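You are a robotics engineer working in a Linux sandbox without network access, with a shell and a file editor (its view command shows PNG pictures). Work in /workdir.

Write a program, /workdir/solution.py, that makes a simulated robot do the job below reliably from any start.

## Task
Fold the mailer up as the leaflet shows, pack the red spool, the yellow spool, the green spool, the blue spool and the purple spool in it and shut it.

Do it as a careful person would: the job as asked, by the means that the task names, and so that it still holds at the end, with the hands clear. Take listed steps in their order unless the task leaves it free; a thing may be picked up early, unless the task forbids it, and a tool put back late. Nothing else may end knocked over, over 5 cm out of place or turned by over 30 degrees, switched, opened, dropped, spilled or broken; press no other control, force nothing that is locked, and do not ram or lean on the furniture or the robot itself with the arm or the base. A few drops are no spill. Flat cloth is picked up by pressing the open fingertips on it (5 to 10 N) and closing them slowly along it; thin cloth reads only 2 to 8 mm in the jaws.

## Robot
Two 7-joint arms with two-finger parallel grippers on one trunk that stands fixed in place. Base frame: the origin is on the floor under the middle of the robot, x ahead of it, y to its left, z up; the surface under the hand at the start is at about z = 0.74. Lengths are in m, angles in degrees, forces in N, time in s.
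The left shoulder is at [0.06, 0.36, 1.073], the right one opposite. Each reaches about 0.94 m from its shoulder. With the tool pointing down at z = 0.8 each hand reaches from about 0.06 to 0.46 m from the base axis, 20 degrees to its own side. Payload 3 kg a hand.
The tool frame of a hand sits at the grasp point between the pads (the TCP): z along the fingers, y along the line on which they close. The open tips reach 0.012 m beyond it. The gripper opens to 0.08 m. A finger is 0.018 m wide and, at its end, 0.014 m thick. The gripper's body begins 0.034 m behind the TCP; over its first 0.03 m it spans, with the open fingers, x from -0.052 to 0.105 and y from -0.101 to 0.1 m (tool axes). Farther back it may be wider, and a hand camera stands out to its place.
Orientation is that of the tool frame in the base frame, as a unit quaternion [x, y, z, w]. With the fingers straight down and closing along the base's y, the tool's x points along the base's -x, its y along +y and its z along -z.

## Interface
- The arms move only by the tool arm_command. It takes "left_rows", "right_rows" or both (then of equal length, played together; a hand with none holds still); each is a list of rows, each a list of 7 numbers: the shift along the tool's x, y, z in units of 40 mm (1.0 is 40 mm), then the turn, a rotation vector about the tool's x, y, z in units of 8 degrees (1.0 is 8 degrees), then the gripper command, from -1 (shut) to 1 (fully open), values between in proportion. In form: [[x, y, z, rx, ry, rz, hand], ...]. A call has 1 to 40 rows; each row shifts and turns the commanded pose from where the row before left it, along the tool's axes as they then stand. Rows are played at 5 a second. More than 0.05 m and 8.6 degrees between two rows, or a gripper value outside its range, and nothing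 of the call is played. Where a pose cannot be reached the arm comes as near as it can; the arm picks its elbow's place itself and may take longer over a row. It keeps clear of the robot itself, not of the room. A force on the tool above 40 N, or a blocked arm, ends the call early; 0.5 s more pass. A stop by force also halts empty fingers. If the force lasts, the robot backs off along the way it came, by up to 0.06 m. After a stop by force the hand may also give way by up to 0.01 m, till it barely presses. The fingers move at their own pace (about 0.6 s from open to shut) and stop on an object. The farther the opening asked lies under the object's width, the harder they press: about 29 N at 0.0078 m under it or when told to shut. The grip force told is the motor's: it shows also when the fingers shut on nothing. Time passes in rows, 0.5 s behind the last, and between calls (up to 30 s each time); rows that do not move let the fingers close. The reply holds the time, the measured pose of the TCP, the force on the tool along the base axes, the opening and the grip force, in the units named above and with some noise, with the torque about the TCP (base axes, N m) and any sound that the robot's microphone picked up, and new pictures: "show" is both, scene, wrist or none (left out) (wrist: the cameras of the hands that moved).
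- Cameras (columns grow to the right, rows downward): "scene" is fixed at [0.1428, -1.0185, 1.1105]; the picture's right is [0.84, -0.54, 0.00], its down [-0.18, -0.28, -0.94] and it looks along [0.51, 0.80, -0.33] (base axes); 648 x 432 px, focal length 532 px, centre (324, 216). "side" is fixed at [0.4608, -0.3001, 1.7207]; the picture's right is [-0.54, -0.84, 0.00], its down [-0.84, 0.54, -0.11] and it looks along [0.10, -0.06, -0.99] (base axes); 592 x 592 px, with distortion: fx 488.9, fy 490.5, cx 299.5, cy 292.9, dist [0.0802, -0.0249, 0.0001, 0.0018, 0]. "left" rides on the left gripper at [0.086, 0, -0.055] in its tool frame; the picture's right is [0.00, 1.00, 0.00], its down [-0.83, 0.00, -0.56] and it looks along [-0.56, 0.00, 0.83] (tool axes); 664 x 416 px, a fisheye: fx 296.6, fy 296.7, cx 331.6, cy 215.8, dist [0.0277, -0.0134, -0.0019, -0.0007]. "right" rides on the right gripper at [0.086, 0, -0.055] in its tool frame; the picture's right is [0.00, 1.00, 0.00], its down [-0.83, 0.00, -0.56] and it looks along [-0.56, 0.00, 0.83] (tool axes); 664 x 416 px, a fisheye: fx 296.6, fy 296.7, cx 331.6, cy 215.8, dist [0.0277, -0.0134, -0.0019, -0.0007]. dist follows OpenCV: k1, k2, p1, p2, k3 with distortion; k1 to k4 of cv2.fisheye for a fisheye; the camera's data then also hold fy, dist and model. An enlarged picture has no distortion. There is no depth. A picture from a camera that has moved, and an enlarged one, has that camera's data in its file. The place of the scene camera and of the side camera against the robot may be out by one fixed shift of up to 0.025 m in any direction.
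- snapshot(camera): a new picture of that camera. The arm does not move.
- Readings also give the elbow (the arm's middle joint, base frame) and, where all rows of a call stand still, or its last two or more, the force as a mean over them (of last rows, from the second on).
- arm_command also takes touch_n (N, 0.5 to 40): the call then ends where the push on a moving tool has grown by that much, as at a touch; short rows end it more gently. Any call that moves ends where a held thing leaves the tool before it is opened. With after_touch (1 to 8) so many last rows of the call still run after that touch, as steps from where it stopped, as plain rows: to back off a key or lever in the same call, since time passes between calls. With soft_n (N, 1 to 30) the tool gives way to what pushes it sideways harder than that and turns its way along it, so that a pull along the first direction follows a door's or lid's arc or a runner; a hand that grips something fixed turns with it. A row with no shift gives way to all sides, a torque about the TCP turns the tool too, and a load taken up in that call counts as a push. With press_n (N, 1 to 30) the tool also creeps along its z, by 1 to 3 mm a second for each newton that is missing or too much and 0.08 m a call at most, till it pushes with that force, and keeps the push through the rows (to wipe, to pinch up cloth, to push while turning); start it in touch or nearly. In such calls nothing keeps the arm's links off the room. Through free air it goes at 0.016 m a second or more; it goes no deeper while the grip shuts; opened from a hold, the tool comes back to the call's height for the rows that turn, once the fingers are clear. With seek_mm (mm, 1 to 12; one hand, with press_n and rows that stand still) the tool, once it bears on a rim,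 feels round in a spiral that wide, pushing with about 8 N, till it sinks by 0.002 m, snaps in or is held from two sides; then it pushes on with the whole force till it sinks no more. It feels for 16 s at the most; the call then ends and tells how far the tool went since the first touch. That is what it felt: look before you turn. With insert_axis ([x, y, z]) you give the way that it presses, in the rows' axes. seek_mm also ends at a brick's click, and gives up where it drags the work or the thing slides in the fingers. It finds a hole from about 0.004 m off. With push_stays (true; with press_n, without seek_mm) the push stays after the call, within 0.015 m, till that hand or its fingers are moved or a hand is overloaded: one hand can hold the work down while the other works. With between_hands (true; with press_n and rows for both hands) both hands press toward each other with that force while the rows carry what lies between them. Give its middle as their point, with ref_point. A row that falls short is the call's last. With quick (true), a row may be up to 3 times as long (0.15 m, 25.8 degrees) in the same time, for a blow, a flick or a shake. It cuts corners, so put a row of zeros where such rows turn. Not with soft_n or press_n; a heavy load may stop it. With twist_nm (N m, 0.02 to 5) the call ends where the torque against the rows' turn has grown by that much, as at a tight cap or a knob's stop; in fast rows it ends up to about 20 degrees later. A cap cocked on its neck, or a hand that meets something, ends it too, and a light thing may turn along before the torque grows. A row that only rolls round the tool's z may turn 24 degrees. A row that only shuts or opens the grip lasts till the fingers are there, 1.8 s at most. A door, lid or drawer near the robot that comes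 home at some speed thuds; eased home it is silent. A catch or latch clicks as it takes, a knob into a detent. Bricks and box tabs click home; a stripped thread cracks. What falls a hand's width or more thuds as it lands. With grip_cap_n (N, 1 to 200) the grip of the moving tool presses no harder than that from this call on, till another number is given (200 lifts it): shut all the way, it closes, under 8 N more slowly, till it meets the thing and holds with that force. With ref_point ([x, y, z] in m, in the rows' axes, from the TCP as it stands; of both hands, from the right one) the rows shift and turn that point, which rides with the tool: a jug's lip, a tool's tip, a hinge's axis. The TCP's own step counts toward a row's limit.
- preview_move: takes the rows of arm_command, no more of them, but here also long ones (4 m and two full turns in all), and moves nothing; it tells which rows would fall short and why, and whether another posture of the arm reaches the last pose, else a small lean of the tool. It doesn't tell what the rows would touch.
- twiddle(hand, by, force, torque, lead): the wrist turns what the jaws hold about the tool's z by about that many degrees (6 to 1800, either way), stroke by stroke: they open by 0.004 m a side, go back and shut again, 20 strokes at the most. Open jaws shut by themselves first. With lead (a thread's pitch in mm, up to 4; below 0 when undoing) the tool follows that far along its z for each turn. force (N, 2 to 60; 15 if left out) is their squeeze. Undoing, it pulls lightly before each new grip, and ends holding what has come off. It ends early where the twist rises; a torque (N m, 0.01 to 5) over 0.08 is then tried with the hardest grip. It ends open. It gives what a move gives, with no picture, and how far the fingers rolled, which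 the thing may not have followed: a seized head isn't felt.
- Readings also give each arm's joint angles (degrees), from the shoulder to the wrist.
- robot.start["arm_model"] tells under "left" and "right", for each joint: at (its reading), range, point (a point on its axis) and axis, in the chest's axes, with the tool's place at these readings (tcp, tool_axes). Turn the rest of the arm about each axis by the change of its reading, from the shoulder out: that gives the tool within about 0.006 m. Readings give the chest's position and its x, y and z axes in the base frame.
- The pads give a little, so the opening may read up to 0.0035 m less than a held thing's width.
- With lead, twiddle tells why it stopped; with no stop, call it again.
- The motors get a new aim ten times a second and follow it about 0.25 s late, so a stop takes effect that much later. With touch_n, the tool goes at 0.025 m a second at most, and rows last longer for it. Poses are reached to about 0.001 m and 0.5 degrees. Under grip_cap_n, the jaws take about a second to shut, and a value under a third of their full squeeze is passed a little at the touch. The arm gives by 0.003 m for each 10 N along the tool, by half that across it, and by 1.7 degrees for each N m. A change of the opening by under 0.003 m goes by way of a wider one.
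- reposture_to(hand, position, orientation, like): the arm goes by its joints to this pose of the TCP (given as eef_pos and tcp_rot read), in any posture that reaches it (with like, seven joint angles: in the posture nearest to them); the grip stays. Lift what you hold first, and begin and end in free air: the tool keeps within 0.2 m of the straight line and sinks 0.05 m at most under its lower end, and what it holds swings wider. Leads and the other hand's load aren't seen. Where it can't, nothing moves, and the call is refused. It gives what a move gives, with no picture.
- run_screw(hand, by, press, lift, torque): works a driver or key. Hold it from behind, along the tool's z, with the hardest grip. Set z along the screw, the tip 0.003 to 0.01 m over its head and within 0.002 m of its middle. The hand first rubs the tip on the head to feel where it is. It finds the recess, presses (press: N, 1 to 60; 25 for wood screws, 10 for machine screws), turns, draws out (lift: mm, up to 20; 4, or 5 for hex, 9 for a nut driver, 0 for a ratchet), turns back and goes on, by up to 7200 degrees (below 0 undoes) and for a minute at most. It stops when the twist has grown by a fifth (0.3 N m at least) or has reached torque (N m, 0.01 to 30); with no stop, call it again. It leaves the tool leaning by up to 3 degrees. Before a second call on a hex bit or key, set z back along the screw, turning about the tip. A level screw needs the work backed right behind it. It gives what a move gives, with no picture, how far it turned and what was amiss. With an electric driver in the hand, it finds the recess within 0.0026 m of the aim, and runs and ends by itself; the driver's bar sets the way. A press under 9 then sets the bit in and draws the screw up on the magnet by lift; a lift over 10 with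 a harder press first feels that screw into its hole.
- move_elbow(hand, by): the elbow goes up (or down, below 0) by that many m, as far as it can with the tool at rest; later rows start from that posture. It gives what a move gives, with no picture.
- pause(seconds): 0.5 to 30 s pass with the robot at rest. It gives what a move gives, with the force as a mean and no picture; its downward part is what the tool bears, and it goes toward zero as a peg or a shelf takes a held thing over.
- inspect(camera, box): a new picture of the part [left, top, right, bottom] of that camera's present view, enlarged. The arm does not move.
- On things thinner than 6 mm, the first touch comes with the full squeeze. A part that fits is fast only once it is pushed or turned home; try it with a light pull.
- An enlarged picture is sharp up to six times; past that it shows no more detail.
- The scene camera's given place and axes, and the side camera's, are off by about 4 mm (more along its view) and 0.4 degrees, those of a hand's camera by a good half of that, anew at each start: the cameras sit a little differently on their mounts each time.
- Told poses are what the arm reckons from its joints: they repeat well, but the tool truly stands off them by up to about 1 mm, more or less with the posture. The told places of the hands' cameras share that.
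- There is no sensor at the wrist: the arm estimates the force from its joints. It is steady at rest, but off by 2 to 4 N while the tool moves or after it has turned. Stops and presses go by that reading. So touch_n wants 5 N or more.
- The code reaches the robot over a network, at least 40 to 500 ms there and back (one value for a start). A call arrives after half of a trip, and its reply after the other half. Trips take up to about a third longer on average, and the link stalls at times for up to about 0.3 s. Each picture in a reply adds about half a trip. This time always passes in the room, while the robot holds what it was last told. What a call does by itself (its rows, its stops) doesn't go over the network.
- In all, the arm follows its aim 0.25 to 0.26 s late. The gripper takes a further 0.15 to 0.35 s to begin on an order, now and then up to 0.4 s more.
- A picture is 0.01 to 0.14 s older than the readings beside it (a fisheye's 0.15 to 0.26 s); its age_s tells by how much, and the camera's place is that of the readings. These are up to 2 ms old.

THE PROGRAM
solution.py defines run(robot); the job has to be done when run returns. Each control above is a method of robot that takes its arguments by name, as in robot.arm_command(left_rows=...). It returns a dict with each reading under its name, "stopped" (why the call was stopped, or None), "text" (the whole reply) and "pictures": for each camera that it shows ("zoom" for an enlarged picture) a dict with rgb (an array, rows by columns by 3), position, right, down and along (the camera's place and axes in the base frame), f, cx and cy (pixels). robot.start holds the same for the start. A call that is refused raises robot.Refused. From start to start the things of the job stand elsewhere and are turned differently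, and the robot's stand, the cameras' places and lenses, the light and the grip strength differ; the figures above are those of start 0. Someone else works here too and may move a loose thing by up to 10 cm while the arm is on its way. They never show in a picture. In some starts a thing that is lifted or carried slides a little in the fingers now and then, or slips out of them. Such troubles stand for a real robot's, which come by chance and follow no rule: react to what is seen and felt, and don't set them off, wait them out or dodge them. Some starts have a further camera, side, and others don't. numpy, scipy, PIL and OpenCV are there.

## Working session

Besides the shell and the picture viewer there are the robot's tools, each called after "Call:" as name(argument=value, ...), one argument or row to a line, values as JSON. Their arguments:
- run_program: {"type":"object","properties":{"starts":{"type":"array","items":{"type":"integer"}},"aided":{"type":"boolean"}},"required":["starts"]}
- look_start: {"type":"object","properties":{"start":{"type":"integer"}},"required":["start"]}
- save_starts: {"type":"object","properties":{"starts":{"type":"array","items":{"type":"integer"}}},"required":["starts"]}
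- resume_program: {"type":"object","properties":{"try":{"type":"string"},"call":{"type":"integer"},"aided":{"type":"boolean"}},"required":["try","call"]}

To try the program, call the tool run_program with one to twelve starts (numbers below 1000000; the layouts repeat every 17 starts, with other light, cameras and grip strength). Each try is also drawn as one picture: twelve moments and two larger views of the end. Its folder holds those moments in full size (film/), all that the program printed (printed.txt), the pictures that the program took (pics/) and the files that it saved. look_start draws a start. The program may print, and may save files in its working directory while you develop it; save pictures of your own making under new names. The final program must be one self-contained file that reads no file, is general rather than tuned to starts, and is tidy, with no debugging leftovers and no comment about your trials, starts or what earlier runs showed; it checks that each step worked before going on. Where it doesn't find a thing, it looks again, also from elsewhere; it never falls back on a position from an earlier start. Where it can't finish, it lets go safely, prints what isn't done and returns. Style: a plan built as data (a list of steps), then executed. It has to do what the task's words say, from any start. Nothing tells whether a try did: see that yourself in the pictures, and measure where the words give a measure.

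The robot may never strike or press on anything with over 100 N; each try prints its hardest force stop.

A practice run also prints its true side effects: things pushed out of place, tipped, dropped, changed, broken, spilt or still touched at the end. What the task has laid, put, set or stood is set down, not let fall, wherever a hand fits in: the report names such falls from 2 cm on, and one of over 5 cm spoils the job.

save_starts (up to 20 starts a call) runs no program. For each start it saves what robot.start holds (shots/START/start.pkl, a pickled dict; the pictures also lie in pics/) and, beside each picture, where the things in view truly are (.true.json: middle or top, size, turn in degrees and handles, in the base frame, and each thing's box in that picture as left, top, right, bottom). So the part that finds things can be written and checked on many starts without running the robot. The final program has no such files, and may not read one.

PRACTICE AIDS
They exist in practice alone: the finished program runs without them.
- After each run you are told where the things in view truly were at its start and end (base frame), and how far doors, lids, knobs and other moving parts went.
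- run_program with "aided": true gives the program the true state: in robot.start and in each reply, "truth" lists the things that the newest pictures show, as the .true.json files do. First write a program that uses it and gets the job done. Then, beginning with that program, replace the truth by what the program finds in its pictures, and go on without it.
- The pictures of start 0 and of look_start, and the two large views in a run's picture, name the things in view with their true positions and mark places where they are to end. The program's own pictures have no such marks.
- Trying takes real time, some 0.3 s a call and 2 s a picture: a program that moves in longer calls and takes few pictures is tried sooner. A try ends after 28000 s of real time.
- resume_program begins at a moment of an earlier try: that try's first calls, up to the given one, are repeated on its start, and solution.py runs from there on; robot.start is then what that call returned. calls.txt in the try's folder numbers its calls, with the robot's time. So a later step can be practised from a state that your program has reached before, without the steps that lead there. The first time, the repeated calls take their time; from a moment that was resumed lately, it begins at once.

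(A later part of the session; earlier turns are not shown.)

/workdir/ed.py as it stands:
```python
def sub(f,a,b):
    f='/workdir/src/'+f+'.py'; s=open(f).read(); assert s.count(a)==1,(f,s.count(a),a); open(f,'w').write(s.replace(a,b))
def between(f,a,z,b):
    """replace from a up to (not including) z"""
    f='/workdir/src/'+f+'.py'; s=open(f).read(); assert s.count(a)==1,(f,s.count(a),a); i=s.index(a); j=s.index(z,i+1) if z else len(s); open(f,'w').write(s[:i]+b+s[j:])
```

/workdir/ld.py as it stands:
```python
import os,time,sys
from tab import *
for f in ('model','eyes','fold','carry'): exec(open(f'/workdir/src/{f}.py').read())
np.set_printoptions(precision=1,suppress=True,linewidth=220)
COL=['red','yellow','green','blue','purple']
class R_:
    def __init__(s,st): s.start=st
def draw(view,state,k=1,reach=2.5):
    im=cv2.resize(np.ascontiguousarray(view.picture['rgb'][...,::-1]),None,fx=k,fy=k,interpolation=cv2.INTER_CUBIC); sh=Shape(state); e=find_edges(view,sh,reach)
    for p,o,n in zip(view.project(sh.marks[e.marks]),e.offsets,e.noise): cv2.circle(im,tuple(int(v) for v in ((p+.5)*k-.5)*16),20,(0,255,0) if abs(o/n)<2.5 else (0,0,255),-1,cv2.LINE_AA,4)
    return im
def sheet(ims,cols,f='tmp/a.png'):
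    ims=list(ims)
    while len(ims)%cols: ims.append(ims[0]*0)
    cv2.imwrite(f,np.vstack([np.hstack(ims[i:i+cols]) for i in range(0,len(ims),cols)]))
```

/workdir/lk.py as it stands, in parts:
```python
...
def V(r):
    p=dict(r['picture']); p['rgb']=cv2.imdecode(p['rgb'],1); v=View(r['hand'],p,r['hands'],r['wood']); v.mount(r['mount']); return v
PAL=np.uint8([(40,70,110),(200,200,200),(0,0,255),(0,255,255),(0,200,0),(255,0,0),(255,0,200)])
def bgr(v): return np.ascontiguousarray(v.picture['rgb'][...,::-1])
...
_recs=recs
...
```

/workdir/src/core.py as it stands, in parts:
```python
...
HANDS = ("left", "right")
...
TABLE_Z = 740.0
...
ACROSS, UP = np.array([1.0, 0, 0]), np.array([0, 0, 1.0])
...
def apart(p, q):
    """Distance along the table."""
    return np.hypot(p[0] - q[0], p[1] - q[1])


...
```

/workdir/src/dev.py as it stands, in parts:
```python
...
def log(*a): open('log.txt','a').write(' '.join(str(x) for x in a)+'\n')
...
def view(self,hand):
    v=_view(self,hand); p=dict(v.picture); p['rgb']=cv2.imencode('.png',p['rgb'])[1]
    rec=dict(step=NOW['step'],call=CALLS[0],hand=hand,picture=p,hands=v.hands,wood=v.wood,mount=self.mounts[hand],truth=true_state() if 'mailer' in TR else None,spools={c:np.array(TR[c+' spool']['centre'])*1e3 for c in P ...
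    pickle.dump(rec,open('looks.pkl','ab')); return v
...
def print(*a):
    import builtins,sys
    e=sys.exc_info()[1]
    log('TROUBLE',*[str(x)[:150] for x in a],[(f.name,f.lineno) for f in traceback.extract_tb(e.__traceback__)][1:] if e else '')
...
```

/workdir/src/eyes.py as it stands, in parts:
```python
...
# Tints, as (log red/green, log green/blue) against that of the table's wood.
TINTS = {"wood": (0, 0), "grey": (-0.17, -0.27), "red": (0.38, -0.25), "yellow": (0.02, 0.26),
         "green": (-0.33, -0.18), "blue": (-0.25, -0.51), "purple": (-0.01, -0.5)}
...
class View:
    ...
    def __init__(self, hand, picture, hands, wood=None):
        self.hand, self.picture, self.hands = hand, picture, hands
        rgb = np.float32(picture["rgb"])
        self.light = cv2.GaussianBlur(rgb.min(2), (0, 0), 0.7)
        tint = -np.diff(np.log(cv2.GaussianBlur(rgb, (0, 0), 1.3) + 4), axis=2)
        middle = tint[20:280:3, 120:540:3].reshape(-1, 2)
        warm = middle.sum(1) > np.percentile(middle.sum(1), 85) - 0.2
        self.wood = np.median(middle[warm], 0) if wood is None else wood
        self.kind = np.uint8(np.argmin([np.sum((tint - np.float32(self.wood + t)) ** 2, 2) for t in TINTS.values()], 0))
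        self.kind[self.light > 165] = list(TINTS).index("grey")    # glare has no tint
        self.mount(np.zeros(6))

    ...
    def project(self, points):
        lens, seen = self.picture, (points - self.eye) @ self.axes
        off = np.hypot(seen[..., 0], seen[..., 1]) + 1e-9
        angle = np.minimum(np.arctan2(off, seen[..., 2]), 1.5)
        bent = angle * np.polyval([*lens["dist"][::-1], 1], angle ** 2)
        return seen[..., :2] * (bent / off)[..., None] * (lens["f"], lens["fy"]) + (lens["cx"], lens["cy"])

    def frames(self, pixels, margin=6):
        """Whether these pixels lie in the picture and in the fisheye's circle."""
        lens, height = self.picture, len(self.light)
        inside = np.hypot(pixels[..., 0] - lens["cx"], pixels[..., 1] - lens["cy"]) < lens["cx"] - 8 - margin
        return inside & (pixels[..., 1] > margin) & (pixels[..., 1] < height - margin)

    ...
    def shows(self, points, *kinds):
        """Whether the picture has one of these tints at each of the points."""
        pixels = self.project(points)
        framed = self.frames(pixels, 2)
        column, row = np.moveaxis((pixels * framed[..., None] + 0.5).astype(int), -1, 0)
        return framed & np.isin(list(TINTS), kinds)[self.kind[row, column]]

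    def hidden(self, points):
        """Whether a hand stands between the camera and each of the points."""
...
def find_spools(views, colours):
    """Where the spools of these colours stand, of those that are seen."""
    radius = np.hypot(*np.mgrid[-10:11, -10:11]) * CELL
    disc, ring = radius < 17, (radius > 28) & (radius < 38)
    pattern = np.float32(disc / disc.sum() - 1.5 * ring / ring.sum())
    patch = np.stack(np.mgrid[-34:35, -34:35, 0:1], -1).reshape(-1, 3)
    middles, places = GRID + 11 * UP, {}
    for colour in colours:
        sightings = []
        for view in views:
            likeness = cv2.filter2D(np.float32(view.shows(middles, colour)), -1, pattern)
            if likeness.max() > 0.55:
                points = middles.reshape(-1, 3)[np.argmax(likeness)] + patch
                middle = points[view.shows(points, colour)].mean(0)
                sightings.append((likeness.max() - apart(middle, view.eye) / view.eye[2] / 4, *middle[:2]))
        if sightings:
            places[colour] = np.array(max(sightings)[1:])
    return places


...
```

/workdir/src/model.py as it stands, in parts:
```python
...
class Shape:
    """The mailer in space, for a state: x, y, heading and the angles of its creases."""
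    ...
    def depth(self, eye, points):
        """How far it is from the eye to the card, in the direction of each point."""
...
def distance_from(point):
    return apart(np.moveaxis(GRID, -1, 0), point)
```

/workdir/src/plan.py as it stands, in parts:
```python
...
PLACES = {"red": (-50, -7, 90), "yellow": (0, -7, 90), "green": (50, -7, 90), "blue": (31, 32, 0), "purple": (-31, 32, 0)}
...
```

```bash
cd /workdir && cat t2.py; cat dry.py | head -60; cat tab.py
```

```text
exec(open("ld.py").read())
exec(open('src/plan.py').read())
ims=[]
class FA:
    def __init__(s): s.aim={h:aim((0,0,0)) for h in HANDS}
    def travel(s,*a): pass
    def feel_table(s,a): return {h:0 for h in a}
    def twist(s): return 0
    def move(s,p):
        for h in p:
            cv2.polylines(im,[np.int32([cell_of(a)[::-1] for a in p[h]])],False,(0,0,0) if h=='left' else (255,0,0),2)
        out.append({70:'S',0:'F',76:'E'}[p[h][0][6]]*len(p)+f"{len(p[h])}")
def pick(job,hand,colour,yaw): out.append(f"{hand[0]}:{colour}@{grip_yaw(job,hand,colour,yaw)}")
def put(job,hand,colour,way,goal): cv2.arrowedLine(im,cell_of(job.spools[colour])[::-1],cell_of(goal)[::-1],(200,0,200),2)
for n in range(17):
    s=pickle.load(open(f'shots/{n}/start.pkl','rb')); T=truth(n); m=T['mailer']; job=Job(R_(s)); job.frame=Frame(m['centre'][0]*1e3,m['centre'][1]*1e3,m['yaw']+90)
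    V=[View(h,s['pictures'][h],dict(job.arms.aim)) for h in HANDS]; job.spools=find_spools(V,COL); job.cluttered=find_clutter(V,(room_from(cover(job.frame, BLANK)) < 6) | job.spool_cells(radius=30))
    im=np.full((*GRID.shape[:2],3),220,'u1'); im[job.cluttered]=(0,0,200); im[cover(job.frame,BLANK)]=(150,220,150); im[job.spool_cells()]=(0,150,255)
    job.arms=FA(); job.look=lambda *a:None; job.look_at_spools=lambda h:None; out=[]; t=time.time()
    try: bring_blank(job)
    except Trouble as e: out.append(str(e))
    c=cover(job.spot,BLANK); im[c]=im[c]*.7
    print(n,job.spot.pose,*out,round(time.time()-t,1)); ims.append(np.ascontiguousarray(im[::-1,::-1])); cv2.putText(ims[-1],str(n),(5,20),0,.6,(0,0,0),2)
sheet(ims,6)
# dry run of the folding steps: records aims, checks IK and footprint
import sys,pickle,numpy as np
from kin import *
for f in ('model','fold'): exec(open(f'src/{f}.py').read())
class FA(Arms):
    def __init__(s): s.aim={h:aim([470,-200-200*SIDE[h],100],90*SIDE[h]) for h in HANDS}; s.rec=[]; s.tag=''
    def trim(s,*h): pass
    def wait(s,t): s.rec.append((s.tag,None,t))
    def opening(s,h): return 9
    def force(s,h): return np.zeros(3)
    def measured(s,h): return s.aim[h]
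    def move(s,paths):
        for i in range(max(map(len, paths.values()))):
            g={h:p[min(i,len(p)-1)] for h,p in paths.items()}; n=max(s.row_count(s.aim[h],g[h]) for h in g)
            tr={h:np.linspace(s.aim[h],g[h],n+1)[1:] for h in g}
            for k in range(n):
                for h in g: s.aim[h]=changed(tr[h][k],opening=g[h][6],pace=FAST)
                s.rec.append((s.tag,dict(s.aim),.2))
        s.rec.append((s.tag,None,.8))
class FJ:
    def __init__(s,fr): s.frame=fr; s.arms=FA(); s.angles={k:0 for k in PANELS}
    def look(s,*h,loose=(),expect={}): s.angles.update(expect)
    def require(s,*a): pass
def dry(pose):
    j=FJ(Frame(*pose))
    for f,*a in [(fold_side,'right'),(fold_side,'left'),(fold_ears,'left'),(fold_ears,'right'),(lift_front,),(roll_front,),(seat_front,),(raise_lid,),(fold_wings_and_flap,),(shut,)]:
        j.arms.tag=f.__name__+' '+' '.join(a); f(j,*a)
    return j
def boxes(o): return [((-9,9),(-o/2-14.5,o/2+14.5),(-6,12)),((-10,10),(-o/2-25,o/2+25),(-34,-24)),((-22,22),(-100,100),(-95,-34)),((-52,-28),(-30,30),(-80,-45)),((70,105),(-17,17),(-75,-45)),((-45,45),(-45,45),(-280,-100))]
def pts(a):
    p,R=tcp_of(a); return p+np.vstack([np.array(np.meshgrid(*[np.linspace(*r,3) for r in b])).reshape(3,-1).T for b in boxes(a[6])])@R.T
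if __name__=='__main__':
    j=dry((500,-200,0)); tags=list(dict.fromkeys(r[0] for r in j.arms.rec))
    import cv2
    im=np.full((350,400,3),255,'u1')
    for t in tags:
        P=j.frame.from_base(np.vstack([pts(r[1][h]) for r in j.arms.rec if r[0]==t and r[1] for h in HANDS]))
        P=np.vstack([P,[0,0,0]]); lo=P[P[:,2]<28]; mid=P[P[:,2]<50]; k=np.argmax(P[:,1]-.3*P[:,2])
        print(t,round(sum(r[2] for r in j.arms.rec if r[0]==t)),'s <28',lo.min(0)[:2],lo.max(0)[:2],'<50',mid.min(0)[:2],mid.max(0)[:2],'leaf',P[k])
        for Q,c in((mid,(255,150,0)),(lo,(0,0,255))):
            for q in Q: cv2.circle(im,(int(200+q[0]/2),int(190-q[1]/2)),1,c,-1)
    for p in PANELS.values(): cv2.polylines(im,[np.int32(np.array(p.outline)*[.5,-.5]+[200,190])],True,(0,0,0))
    cv2.imwrite('tmp/a.png',cv2.resize(im,None,fx=1.5,fy=1.5))
    for pose in ((445,-200,4),(495,-200,4),(495,-250,4),(495,-240,0),(455,-290,0),(475,-290,0),(465,-310,4)):
        j=dry(pose); out=[]
        for h in HANDS:
            D=[]
            for t,a,_ in j.arms.rec:
                if a:
                    p,R=tcp_of(a[h]); v=p-210*R[:,2]-[*SHOULDER[h],333]; ax=v@R[:,2]; D.append((np.hypot(np.linalg.norm(v-ax*R[:,2])-88,ax),t))
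            out+=[h,f'{min(D)[0]:.0f} {min(D)[1]}',f'{max(D)[0]:.0f} {max(D)[1]}']
        print(pose,*out,round(apart(j.frame.to_base((-45,215,0)),SHOULDER['left'])))
import json,glob,numpy as np,pickle
exec(open('src/core.py').read())
def truth(n):
    T={}
    for f in glob.glob(f'shots/{n}/pics/*.true.json'):
        d=json.load(open(f))
        for t in (d if isinstance(d,list) else d['things']): T[t['name']]=t
    return T
if __name__=='__main__':
  np.set_printoptions(precision=0,suppress=True)
  for n in range(17):
    T=truth(n); m=T['mailer']; fr=Frame(m['centre'][0]*1e3,m['centre'][1]*1e3,m['yaw']+90)
    L=fr.to_base([-146,48,0]); c=fr.to_base([0,53,0]); s=pickle.load(open(f'shots/{n}/start.pkl','rb'))
    print(n,fr.pose,'mid',c[:2],'Ld',int(np.hypot(L[0]-60,L[1]-360)),*[k[0]+str(np.array(T[k+' spool']['centre'][:2])*1e3) for k in('red','yellow','green','blue','purple') if k+' spool' in T],'side' in s['pictures'],[k for k in T if 'mailer' not in k and 'spool' not in k])
```

```bash
cd /workdir && sed -i 's/def put(job,hand,colour,way,goal): cv2.arrowedLine(im,cell_of(job.spools\[colour\])/def put(job,hand,goal,h): out.append(f"{goal[0]:.0f},{goal[1]:.0f}"); cv2.arrowedLine(im,cell_of(job.spools[job.col])/; s/def pick(job,hand,colour,yaw): out/def pick(job,hand,colour,yaw): job.col=colour; out/; s/job.look_at_spools=lambda h:None/job.look_at_spools=lambda h:COL/; s/    def travel(s,\*a): pass/    def travel(s,*a): pass\n    go=travel/' t2.py && python3 t2.py
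```

```text
0 [ 475. -180.    0.] l:purple@-45 496,84 r:blue@30 624,76 SS32 EE38 SS20 0.3
1 [ 465. -180.    0.] l:purple@-45 520,28 r:blue@15 696,-568 r:red@45 416,32 SS28 0.1
2 [ 475. -210.   -3.] l:purple@-45 576,-8 r:blue@45 504,12 r:yellow@30 432,-636 r:green@45 556,68 S13 FF9 S13 FF10 SS23 0.3
3 [ 435. -160.    6.] l:purple@-45 476,52 l:blue@-45 524,112 r:red@45 540,-552 r:green@45 464,-560 SS28 0.1
4 [ 475. -180.    0.] l:blue@-45 532,28 l:purple@-45 424,32 FF15 SS21 0.1
5 [ 475. -180.    0.] l:blue@-45 576,28 l:purple@-45 424,32 SS30 0.1
6 [ 475. -200.   -3.] r:purple@45 580,4 r:blue@45 508,24 r:red@45 556,-644 SS28 0.1
7 [ 475. -200.   -3.] l:purple@-45 580,4 l:blue@-45 432,12 r:yellow@45 480,-620 FF14 SS20 0.1
8 [ 475. -180.    0.] l:purple@-45 532,28 l:blue@-45 580,88 SS28 0.1
9 [ 475. -180.    0.] l:purple@-45 620,28 l:blue@-45 532,28 SS26 0.1
10 [ 475. -180.    0.] l:purple@-45 632,28 r:blue@45 680,88 r:red@45 620,-544 r:green@45 444,-520 FF16 SS25 0.2
11 [ 475. -180.    0.] l:purple@-45 592,28 l:blue@-45 516,36 r:green@45 696,-520 r:yellow@30 564,-524 SS26 0.1
12 [ 455. -200.   -6.] l:blue@-45 524,8 r:purple@45 448,24 SS25 0.1
13 [ 475. -180.    0.] l:purple@-45 688,28 l:blue@-45 532,28 SS30 0.1
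14 [ 475. -240.   -6.] l:purple@-45 572,-40 l:blue@-45 500,-16 r:yellow@30 580,-640 S13 SS25 0.1
15 [ 465. -170.    3.] l:blue@-30 600,44 l:purple@-45 524,40 r:yellow@45 704,-548 r:green@45 592,-552 SS27 0.1
16 [ 475. -180.    0.] l:blue@-45 628,72 r:purple@30 552,88 SS38 EE38 SS20 0.3
```

```bash
cd /workdir && cat > v7.py <<'E'
exec(open("lk.py").read())
R=[]
for d in sorted(glob.glob('runs/*/looks.pkl')):
    run=d.split('/')[1]
    if run[:3] in sys.argv[1].split(','): R+=[(run,r) for r in recs(run) if r['step'].startswith(('find','bring','pack')) and r['truth'] is not None and r['hands'][r['hand']][6]>40]
def evaluate(verbose=False):
    st={}; fp=[]; miss=[]; ims=[]
    for run,r in R:
        v=V(r); S=find_spools([v],PLACES); sh_=Shape(r['truth'])
        for c in PLACES:
            p=r['spools'].get(c)
            if p is None: continue
            p=p-TABLE_Z*UP; ring=p+np.array([[0,0,0],[22,0,0],[-22,0,0],[0,22,0],[0,-22,0]])
            if c in S and apart(S[c],p)>25 and p[2]<20: fp.append((run,r['call'],c,S[c].round(),round(apart(S[c],v.eye)/v.eye[2],1))); q=np.r_[S[c],11]
            elif p[2]<20 and apart(p,v.eye)<1.1*v.eye[2] and v.frames(v.project(ring)).all() and not v.hidden(ring).any() and (sh_.depth(v.eye,ring)>np.linalg.norm(ring-v.eye,axis=1)).all():
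                st.setdefault((c,v.eye[2]<230),[]).append(apart(S[c],p) if c in S else np.nan)
                if c in S: continue
                miss.append((run,r['call'],c)); q=p
            else: continue
            cc=tuple(v.project(q)); ims.append(np.vstack([cv2.getRectSubPix(i,(100,100),cc) for i in (bgr(v),PAL[v.kind])]))
    for k in sorted(st): a=np.array(st[k]); print(k[0],'near' if k[1] else 'far',len(a),'miss',np.isnan(a).sum(),f'err {np.nanmean(a):.1f} {np.nanmax(a):.1f}',end=' | ')
    print('\nfalse',len(fp),fp[:6],'miss',miss[:6])
    if ims: sheet(ims[:24],12)
evaluate()
E
cat > tmp/e.py <<'E'
from ed import *
sub('eyes','''            likeness = cv2.filter2D(np.float32(view.shows(middles, colour)), -1, pattern)
''','''            likeness = cv2.filter2D(np.float32(view.shows(middles, colour)), -1, pattern)
            likeness[distance_from(view.eye) > 1.5 * view.eye[2]] = 0
''')
E
PYTHONPATH=. python3 tmp/e.py; python3 v7.py 041,050,055
cat > tmp/e.py <<'E'
from ed import *
sub('eyes','''        tint = -np.diff(np.log(cv2.GaussianBlur(rgb, (0, 0), 1.3) + 4), axis=2)
''','''        linear = cv2.GaussianBlur(rgb, (0, 0), 1.3) ** 2
        flare = 0.6 * np.percentile(linear[:, 100:560].min(2), 0.1)
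        tint = -np.diff(np.log(np.maximum(linear - flare, 0) + 100), axis=2) / 2
''')
sub('eyes','"yellow": (0.02, 0.26)','"yellow": (-0.03, 0.19)')
E
PYTHONPATH=. python3 tmp/e.py; cat >> lk.py <<'E'
_W={}
def woods(run):
    if run not in _W:
        R=[r for r in _recs(run) if 'picture' in r]; _W[run]={h:V({**next(r for r in R if r['hand']==h),'wood':None}).wood for h in HANDS}
    return _W[run]
def recs(run):
    R=[r for r in _recs(run) if 'picture' in r]
    if run[:3]<='057':
        for r in R: r['wood']=woods(run)[r['hand']]
    return R
def locs(run):
    R=_recs(run); P=recs(run); out=[]; n=0
    for r in R:
        if 'locate' in r: out.append((r,P[n-r['locate']:n]))
        else: n+=1
    return out
E
python3 v7.py 041,050,055
```

```text
blue far 86 miss 0 err 2.7 7.5 | blue near 67 miss 0 err 2.0 5.3 | green far 51 miss 0 err 2.5 7.3 | green near 56 miss 0 err 2.1 6.2 | purple far 94 miss 0 err 2.1 8.6 | purple near 66 miss 0 err 1.7 5.9 | red far 48 miss 0 err 3.1 9.5 | red near 57 miss 0 err 3.3 11.9 | yellow far 55 miss 2 err 2.7 7.1 | yellow near 58 miss 15 err 3.4 9.2 | 
false 12 [('041_start17', 13, 'yellow', array([700., 132.]), np.float64(1.5)), ('041_start17', 43, 'yellow', array([702.,  19.]), np.float64(1.5)), ('041_start19', 13, 'blue', array([693., -68.]), np.float64(1.4)), ('041_start19', 42, 'yellow', array([649., -15.]), np.float64(1.4)), ('041_start31', 16, 'yellow', array([654., -79.]), np.float64(1.6)), ('041_start31', 20, 'yellow', array([658.,  34.]), np.float64(1.4))] miss [('041_start31', 22, 'yellow'), ('050_start28', 205, 'yellow'), ('050_start28', 206, 'yellow'), ('050_start28', 238, 'yellow'), ('050_start28', 239, 'yellow'), ('050_start28', 246, 'yellow')]
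blue far 86 miss 0 err 2.5 7.2 | blue near 67 miss 0 err 2.0 5.2 | green far 51 miss 0 err 2.5 7.4 | green near 56 miss 0 err 1.8 4.7 | purple far 94 miss 0 err 2.1 8.0 | purple near 66 miss 0 err 1.6 5.6 | red far 48 miss 0 err 3.0 9.4 | red near 57 miss 0 err 2.8 9.2 | yellow far 51 miss 0 err 3.3 8.6 | yellow near 58 miss 0 err 2.9 7.2 | 
false 55 [('041_start17', 9, 'yellow', array([ 461., -158.]), np.float64(0.8)), ('041_start17', 13, 'yellow', array([692., 110.]), np.float64(1.4)), ('041_start17', 22, 'yellow', array([ 469., -163.]), np.float64(1.0)), ('041_start17', 43, 'yellow', array([701.,  18.]), np.float64(1.5)), ('041_start19', 9, 'yellow', array([650., -43.]), np.float64(1.1)), ('041_start19', 13, 'blue', array([691., -67.]), np.float64(1.4))] miss []
```

```bash
cd /workdir && wc -l src/*.py && cat mk && cat src/core.py
```

```text
  221 src/carry.py
  230 src/core.py
   93 src/dev.py
  235 src/eyes.py
  321 src/fold.py
  136 src/model.py
  196 src/plan.py
 1432 total
#!/bin/sh
cd /workdir; cat src/core.py src/model.py src/eyes.py src/fold.py src/carry.py src/plan.py src/dev.py $1 > solution.py; python3 -c "exec(open('solution.py').read())"
"""Fold a flat mailer into a box, pack five spools in it and shut it.

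Lengths are in mm and angles in degrees. Heights are told from the table.
"""
import re
from collections import namedtuple
from contextlib import suppress

import cv2
import numpy as np
from scipy.spatial.transform import Rotation

HANDS = ("left", "right")
OTHER = {"left": "right", "right": "left"}
SIDE = {"left": -1, "right": 1}
SHOULDER = {"left": (60, 360), "right": (60, -360)}
NEAREST, FARTHEST = 316, 783          # reach from a shoulder with the fingers down
TABLE_Z = 740.0
TIP = 12.0                            # the fingertips stand this far beyond the TCP
FINGER_HALF = 9.0                     # half a finger's width
FINGER = 14.5                         # a finger's thickness at its end
FAST, BRISK, EASY, SLOW, CREEP = 40.0, 22.0, 12.0, 4.5, 1.6    # mm a row
ACROSS, UP = np.array([1.0, 0, 0]), np.array([0, 0, 1.0])


class Trouble(Exception):
    """A step could not be done."""


# ---------------------------------------------------------------- geometry

def cos(a):
    return np.cos(np.radians(a))


def sin(a):
    return np.sin(np.radians(a))


def wrap(a):
    return (a + 180) % 360 - 180


def unit(vectors):
    return vectors / np.maximum(np.linalg.norm(vectors, axis=-1, keepdims=True), 1e-9)


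def apart(p, q):
    """Distance along the table."""
    return np.hypot(p[0] - q[0], p[1] - q[1])


def turn(vector):
    return cv2.Rodrigues(np.radians(np.array(vector, float)))[0]


def tool_axes(yaw, lean):
    """Fingers down, turned by yaw from 'camera toward the robot', the wrist leaning along lean."""
    return turn([-lean[1], lean[0], 0]) @ turn(yaw * UP) @ np.diag([-1.0, 1.0, -1.0])


def aim(tip, yaw=0.0, lean=(0.0, 0.0), opening=0.0, pace=FAST):
    """An aim for a hand: the point between its fingertips, its yaw, lean and opening, and the pace."""
    return np.array([*tip, yaw, *lean, opening, pace], float)


def aim_along(tip, axes, near_yaw, opening, pace=FAST):
    """The aim with these tool axes; of its equal yaws, the one nearest to near_yaw."""
    back = -axes[:, 2]
    lean = unit(back[:2]) * np.degrees(np.arctan2(np.hypot(*back[:2]), back[2]))
    x = turn([lean[1], -lean[0], 0]) @ axes[:, 0]
    yaw = near_yaw + wrap(np.degrees(np.arctan2(-x[1], -x[0])) - near_yaw)
    return aim(tip, yaw, lean, opening, pace)


def changed(a, z=None, opening=None, pace=None):
    a = a.copy()
    for index, value in ((2, z), (6, opening), (7, pace)):
        if value is not None:
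            a[index] = value
    return a


def tcp_of(a):
    axes = tool_axes(a[3], a[4:6])
    return a[:3] - TIP * axes[:, 2], axes


def reaches(hand, point):
    distance = apart(point, SHOULDER[hand])
    return (NEAREST < distance) & (distance < FARTHEST)


class Frame:
    """The mailer's own axes: from the middle of its floor, y toward the lid, x to the right."""

    def __init__(self, x, y, heading):
        self.pose = np.array([x, y, heading], float)
        self.heading = heading
        self.origin = np.array([x, y, 0.0])
        self.axes = turn((heading - 90) * UP)

    def to_base(self, points):
        return self.origin + np.asarray(points, float) @ self.axes.T

    def from_base(self, points):
        return (points - self.origin) @ self.axes

    def aim(self, point, yaw, lean=(0, 0), opening=0.0, pace=FAST, contact=(0, 0)):
        """The aim that puts the fingertips' point contact (told for the upright hand) at point.

        The hand's camera stands toward the mailer's front at yaw 0, and to its right at yaw 90.
        """
        lean = self.axes[:2, :2] @ lean
        offset = turn([-lean[1], lean[0], 0]) @ self.axes @ [*contact, 0]
        return aim(self.to_base(point) - offset, self.heading + yaw, lean, opening, pace)


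# ---------------------------------------------------------------- the arms

class Arms:
    """Turns lists of aims into rows, and keeps the newest readings."""

    def __init__(self, robot):
        self.robot = robot
        self.reading = dict(robot.start)
        self.clicks = 0
        self.aim = {hand: aim([0, 0, 0], 55 * SIDE[hand], opening=self.opening(hand)) for hand in HANDS}
        self.trim(*HANDS)

    def note(self, reply):
        self.reading.update(reply)
        self.clicks += reply["text"].count("click")
        return reply

    def opening(self, hand):
        return 1000 * self.reading[hand + "_opening"]

    def force(self, hand):
        return np.array(self.reading[hand + "_wrist_force"])

    def measured(self, hand):
        """Where the hand is, as an aim."""
        axes = Rotation.from_quat(self.reading[hand + "_tcp_rot"]).as_matrix()
        tip = 1000 * np.array(self.reading[hand + "_eef_pos"]) + TIP * axes[:, 2] - TABLE_Z * UP
        return aim_along(tip, axes, self.aim[hand][3], self.aim[hand][6])

    def trim(self, *hands):
        """In free air: take the measured pose as the commanded one, which cancels drift."""
        for hand in hands:
            self.aim[hand] = self.measured(hand)

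    def move(self, paths, patience=2):
        """Play {hand: [aim, ...]} together."""
        tracks = {hand: [self.aim[hand]] for hand in paths}
        for i in range(max(map(len, paths.values()), default=0)):
            goals = {hand: path[min(i, len(path) - 1)] for hand, path in paths.items()}
            count = max(self.row_count(tracks[hand][-1], goals[hand]) for hand in paths)
            for hand in paths:
                between = np.linspace(tracks[hand][-1], goals[hand], count + 1)[1:]
                tracks[hand] += [changed(a, opening=goals[hand][6]) for a in between]
        for first in range(0, max(map(len, tracks.values()), default=0) - 1, 40):
            self.play({hand: track[first:first + 41] for hand, track in tracks.items()}, patience)

    def play(self, tracks, patience):
        """One call. A fingertip that jars on the table stops it, so after a stop it is taken up again, gently."""
        aims = dict(self.aim)
        reply = self.note(self.robot.arm_command(**{hand + "_rows": self.rows(track) for hand, track in tracks.items()}))
        if reply["stopped"]:
            self.trim(*HANDS)
            row = re.search(r"row (\d+)", reply["stopped"])
            rest = {hand: [aims[hand]] for hand in HANDS if hand not in tracks}
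            if patience and row:
                rest.update({hand: track[max(int(row[1]) - 2, 0):] for hand, track in tracks.items()})
            self.move({hand: [changed(path[0], pace=SLOW), *(changed(a, pace=FAST) for a in path[1:])]
                       for hand, path in rest.items()}, max(patience - 1, 0))
            if not (patience and row):
                raise Trouble(reply["stopped"])
        elif "out of reach" in reply["text"]:
            self.trim(*tracks)
            raise Trouble("a pose is out of reach")
        else:
            self.aim.update({hand: changed(track[-1], pace=FAST) for hand, track in tracks.items()})

    def go(self, hand, *aims):
        self.move({hand: aims})

    def travel(self, goals, over):
        """Take {hand: aim} there through free air, crossing no lower than over."""
        paths = {}
        for hand, goal in goals.items():
            now = self.aim[hand]
            paths[hand] = [changed(now, z=max(over, now[2])), changed(goal, z=max(over, goal[2]), pace=FAST), goal]
        self.move(paths)
        self.trim(*goals)

    @staticmethod
    def row_count(a, b):
        rows = max(1, np.linalg.norm(b[:3] - a[:3]) / b[7], np.linalg.norm(b[3:6] - a[3:6]) / 7.6)
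        return int(np.ceil(rows - 1e-6))

    @staticmethod
    def rows(track):
        rows = []
        for a, b in zip(track, track[1:]):
            (p, axes), (q, next_axes) = tcp_of(a), tcp_of(b)
            twist = Rotation.from_matrix(axes.T @ next_axes).as_rotvec(degrees=True)
            rows.append([float(v) for v in (*axes.T @ (q - p) / 40, *twist / 8, np.clip(b[6] / 40 - 1, -1, 1))])
        return rows

    def twist(self):
        """The right forearm's roll. It goes below zero as the elbow goes out."""
        return self.reading["right_joint angles"][4]

    def reposture(self, like):
        """Bring the right arm as near to these joint angles as it gets with its hand where it is."""
        self.note(self.robot.reposture_to(hand="right", position=self.reading["right_eef_pos"],
                                          orientation=self.reading["right_tcp_rot"], like=like))
        self.trim("right")

    def feel_table(self, aims):
        """Take {hand: aim} down till the fingertips touch the table, and tell at what height each hand finds it."""
        self.travel({hand: changed(a, z=4, pace=BRISK) for hand, a in aims.items()}, 0)
        self.move({hand: [changed(a, z=-2.2, pace=CREEP)] for hand, a in aims.items()})
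        levels = {hand: self.measured(hand)[2] for hand in aims}
        return {hand: level if level > -1.4 else 0.3 for hand, level in levels.items()}    # else it is past the edge

    def wait(self, seconds):
        self.note(self.robot.pause(seconds=seconds))
```

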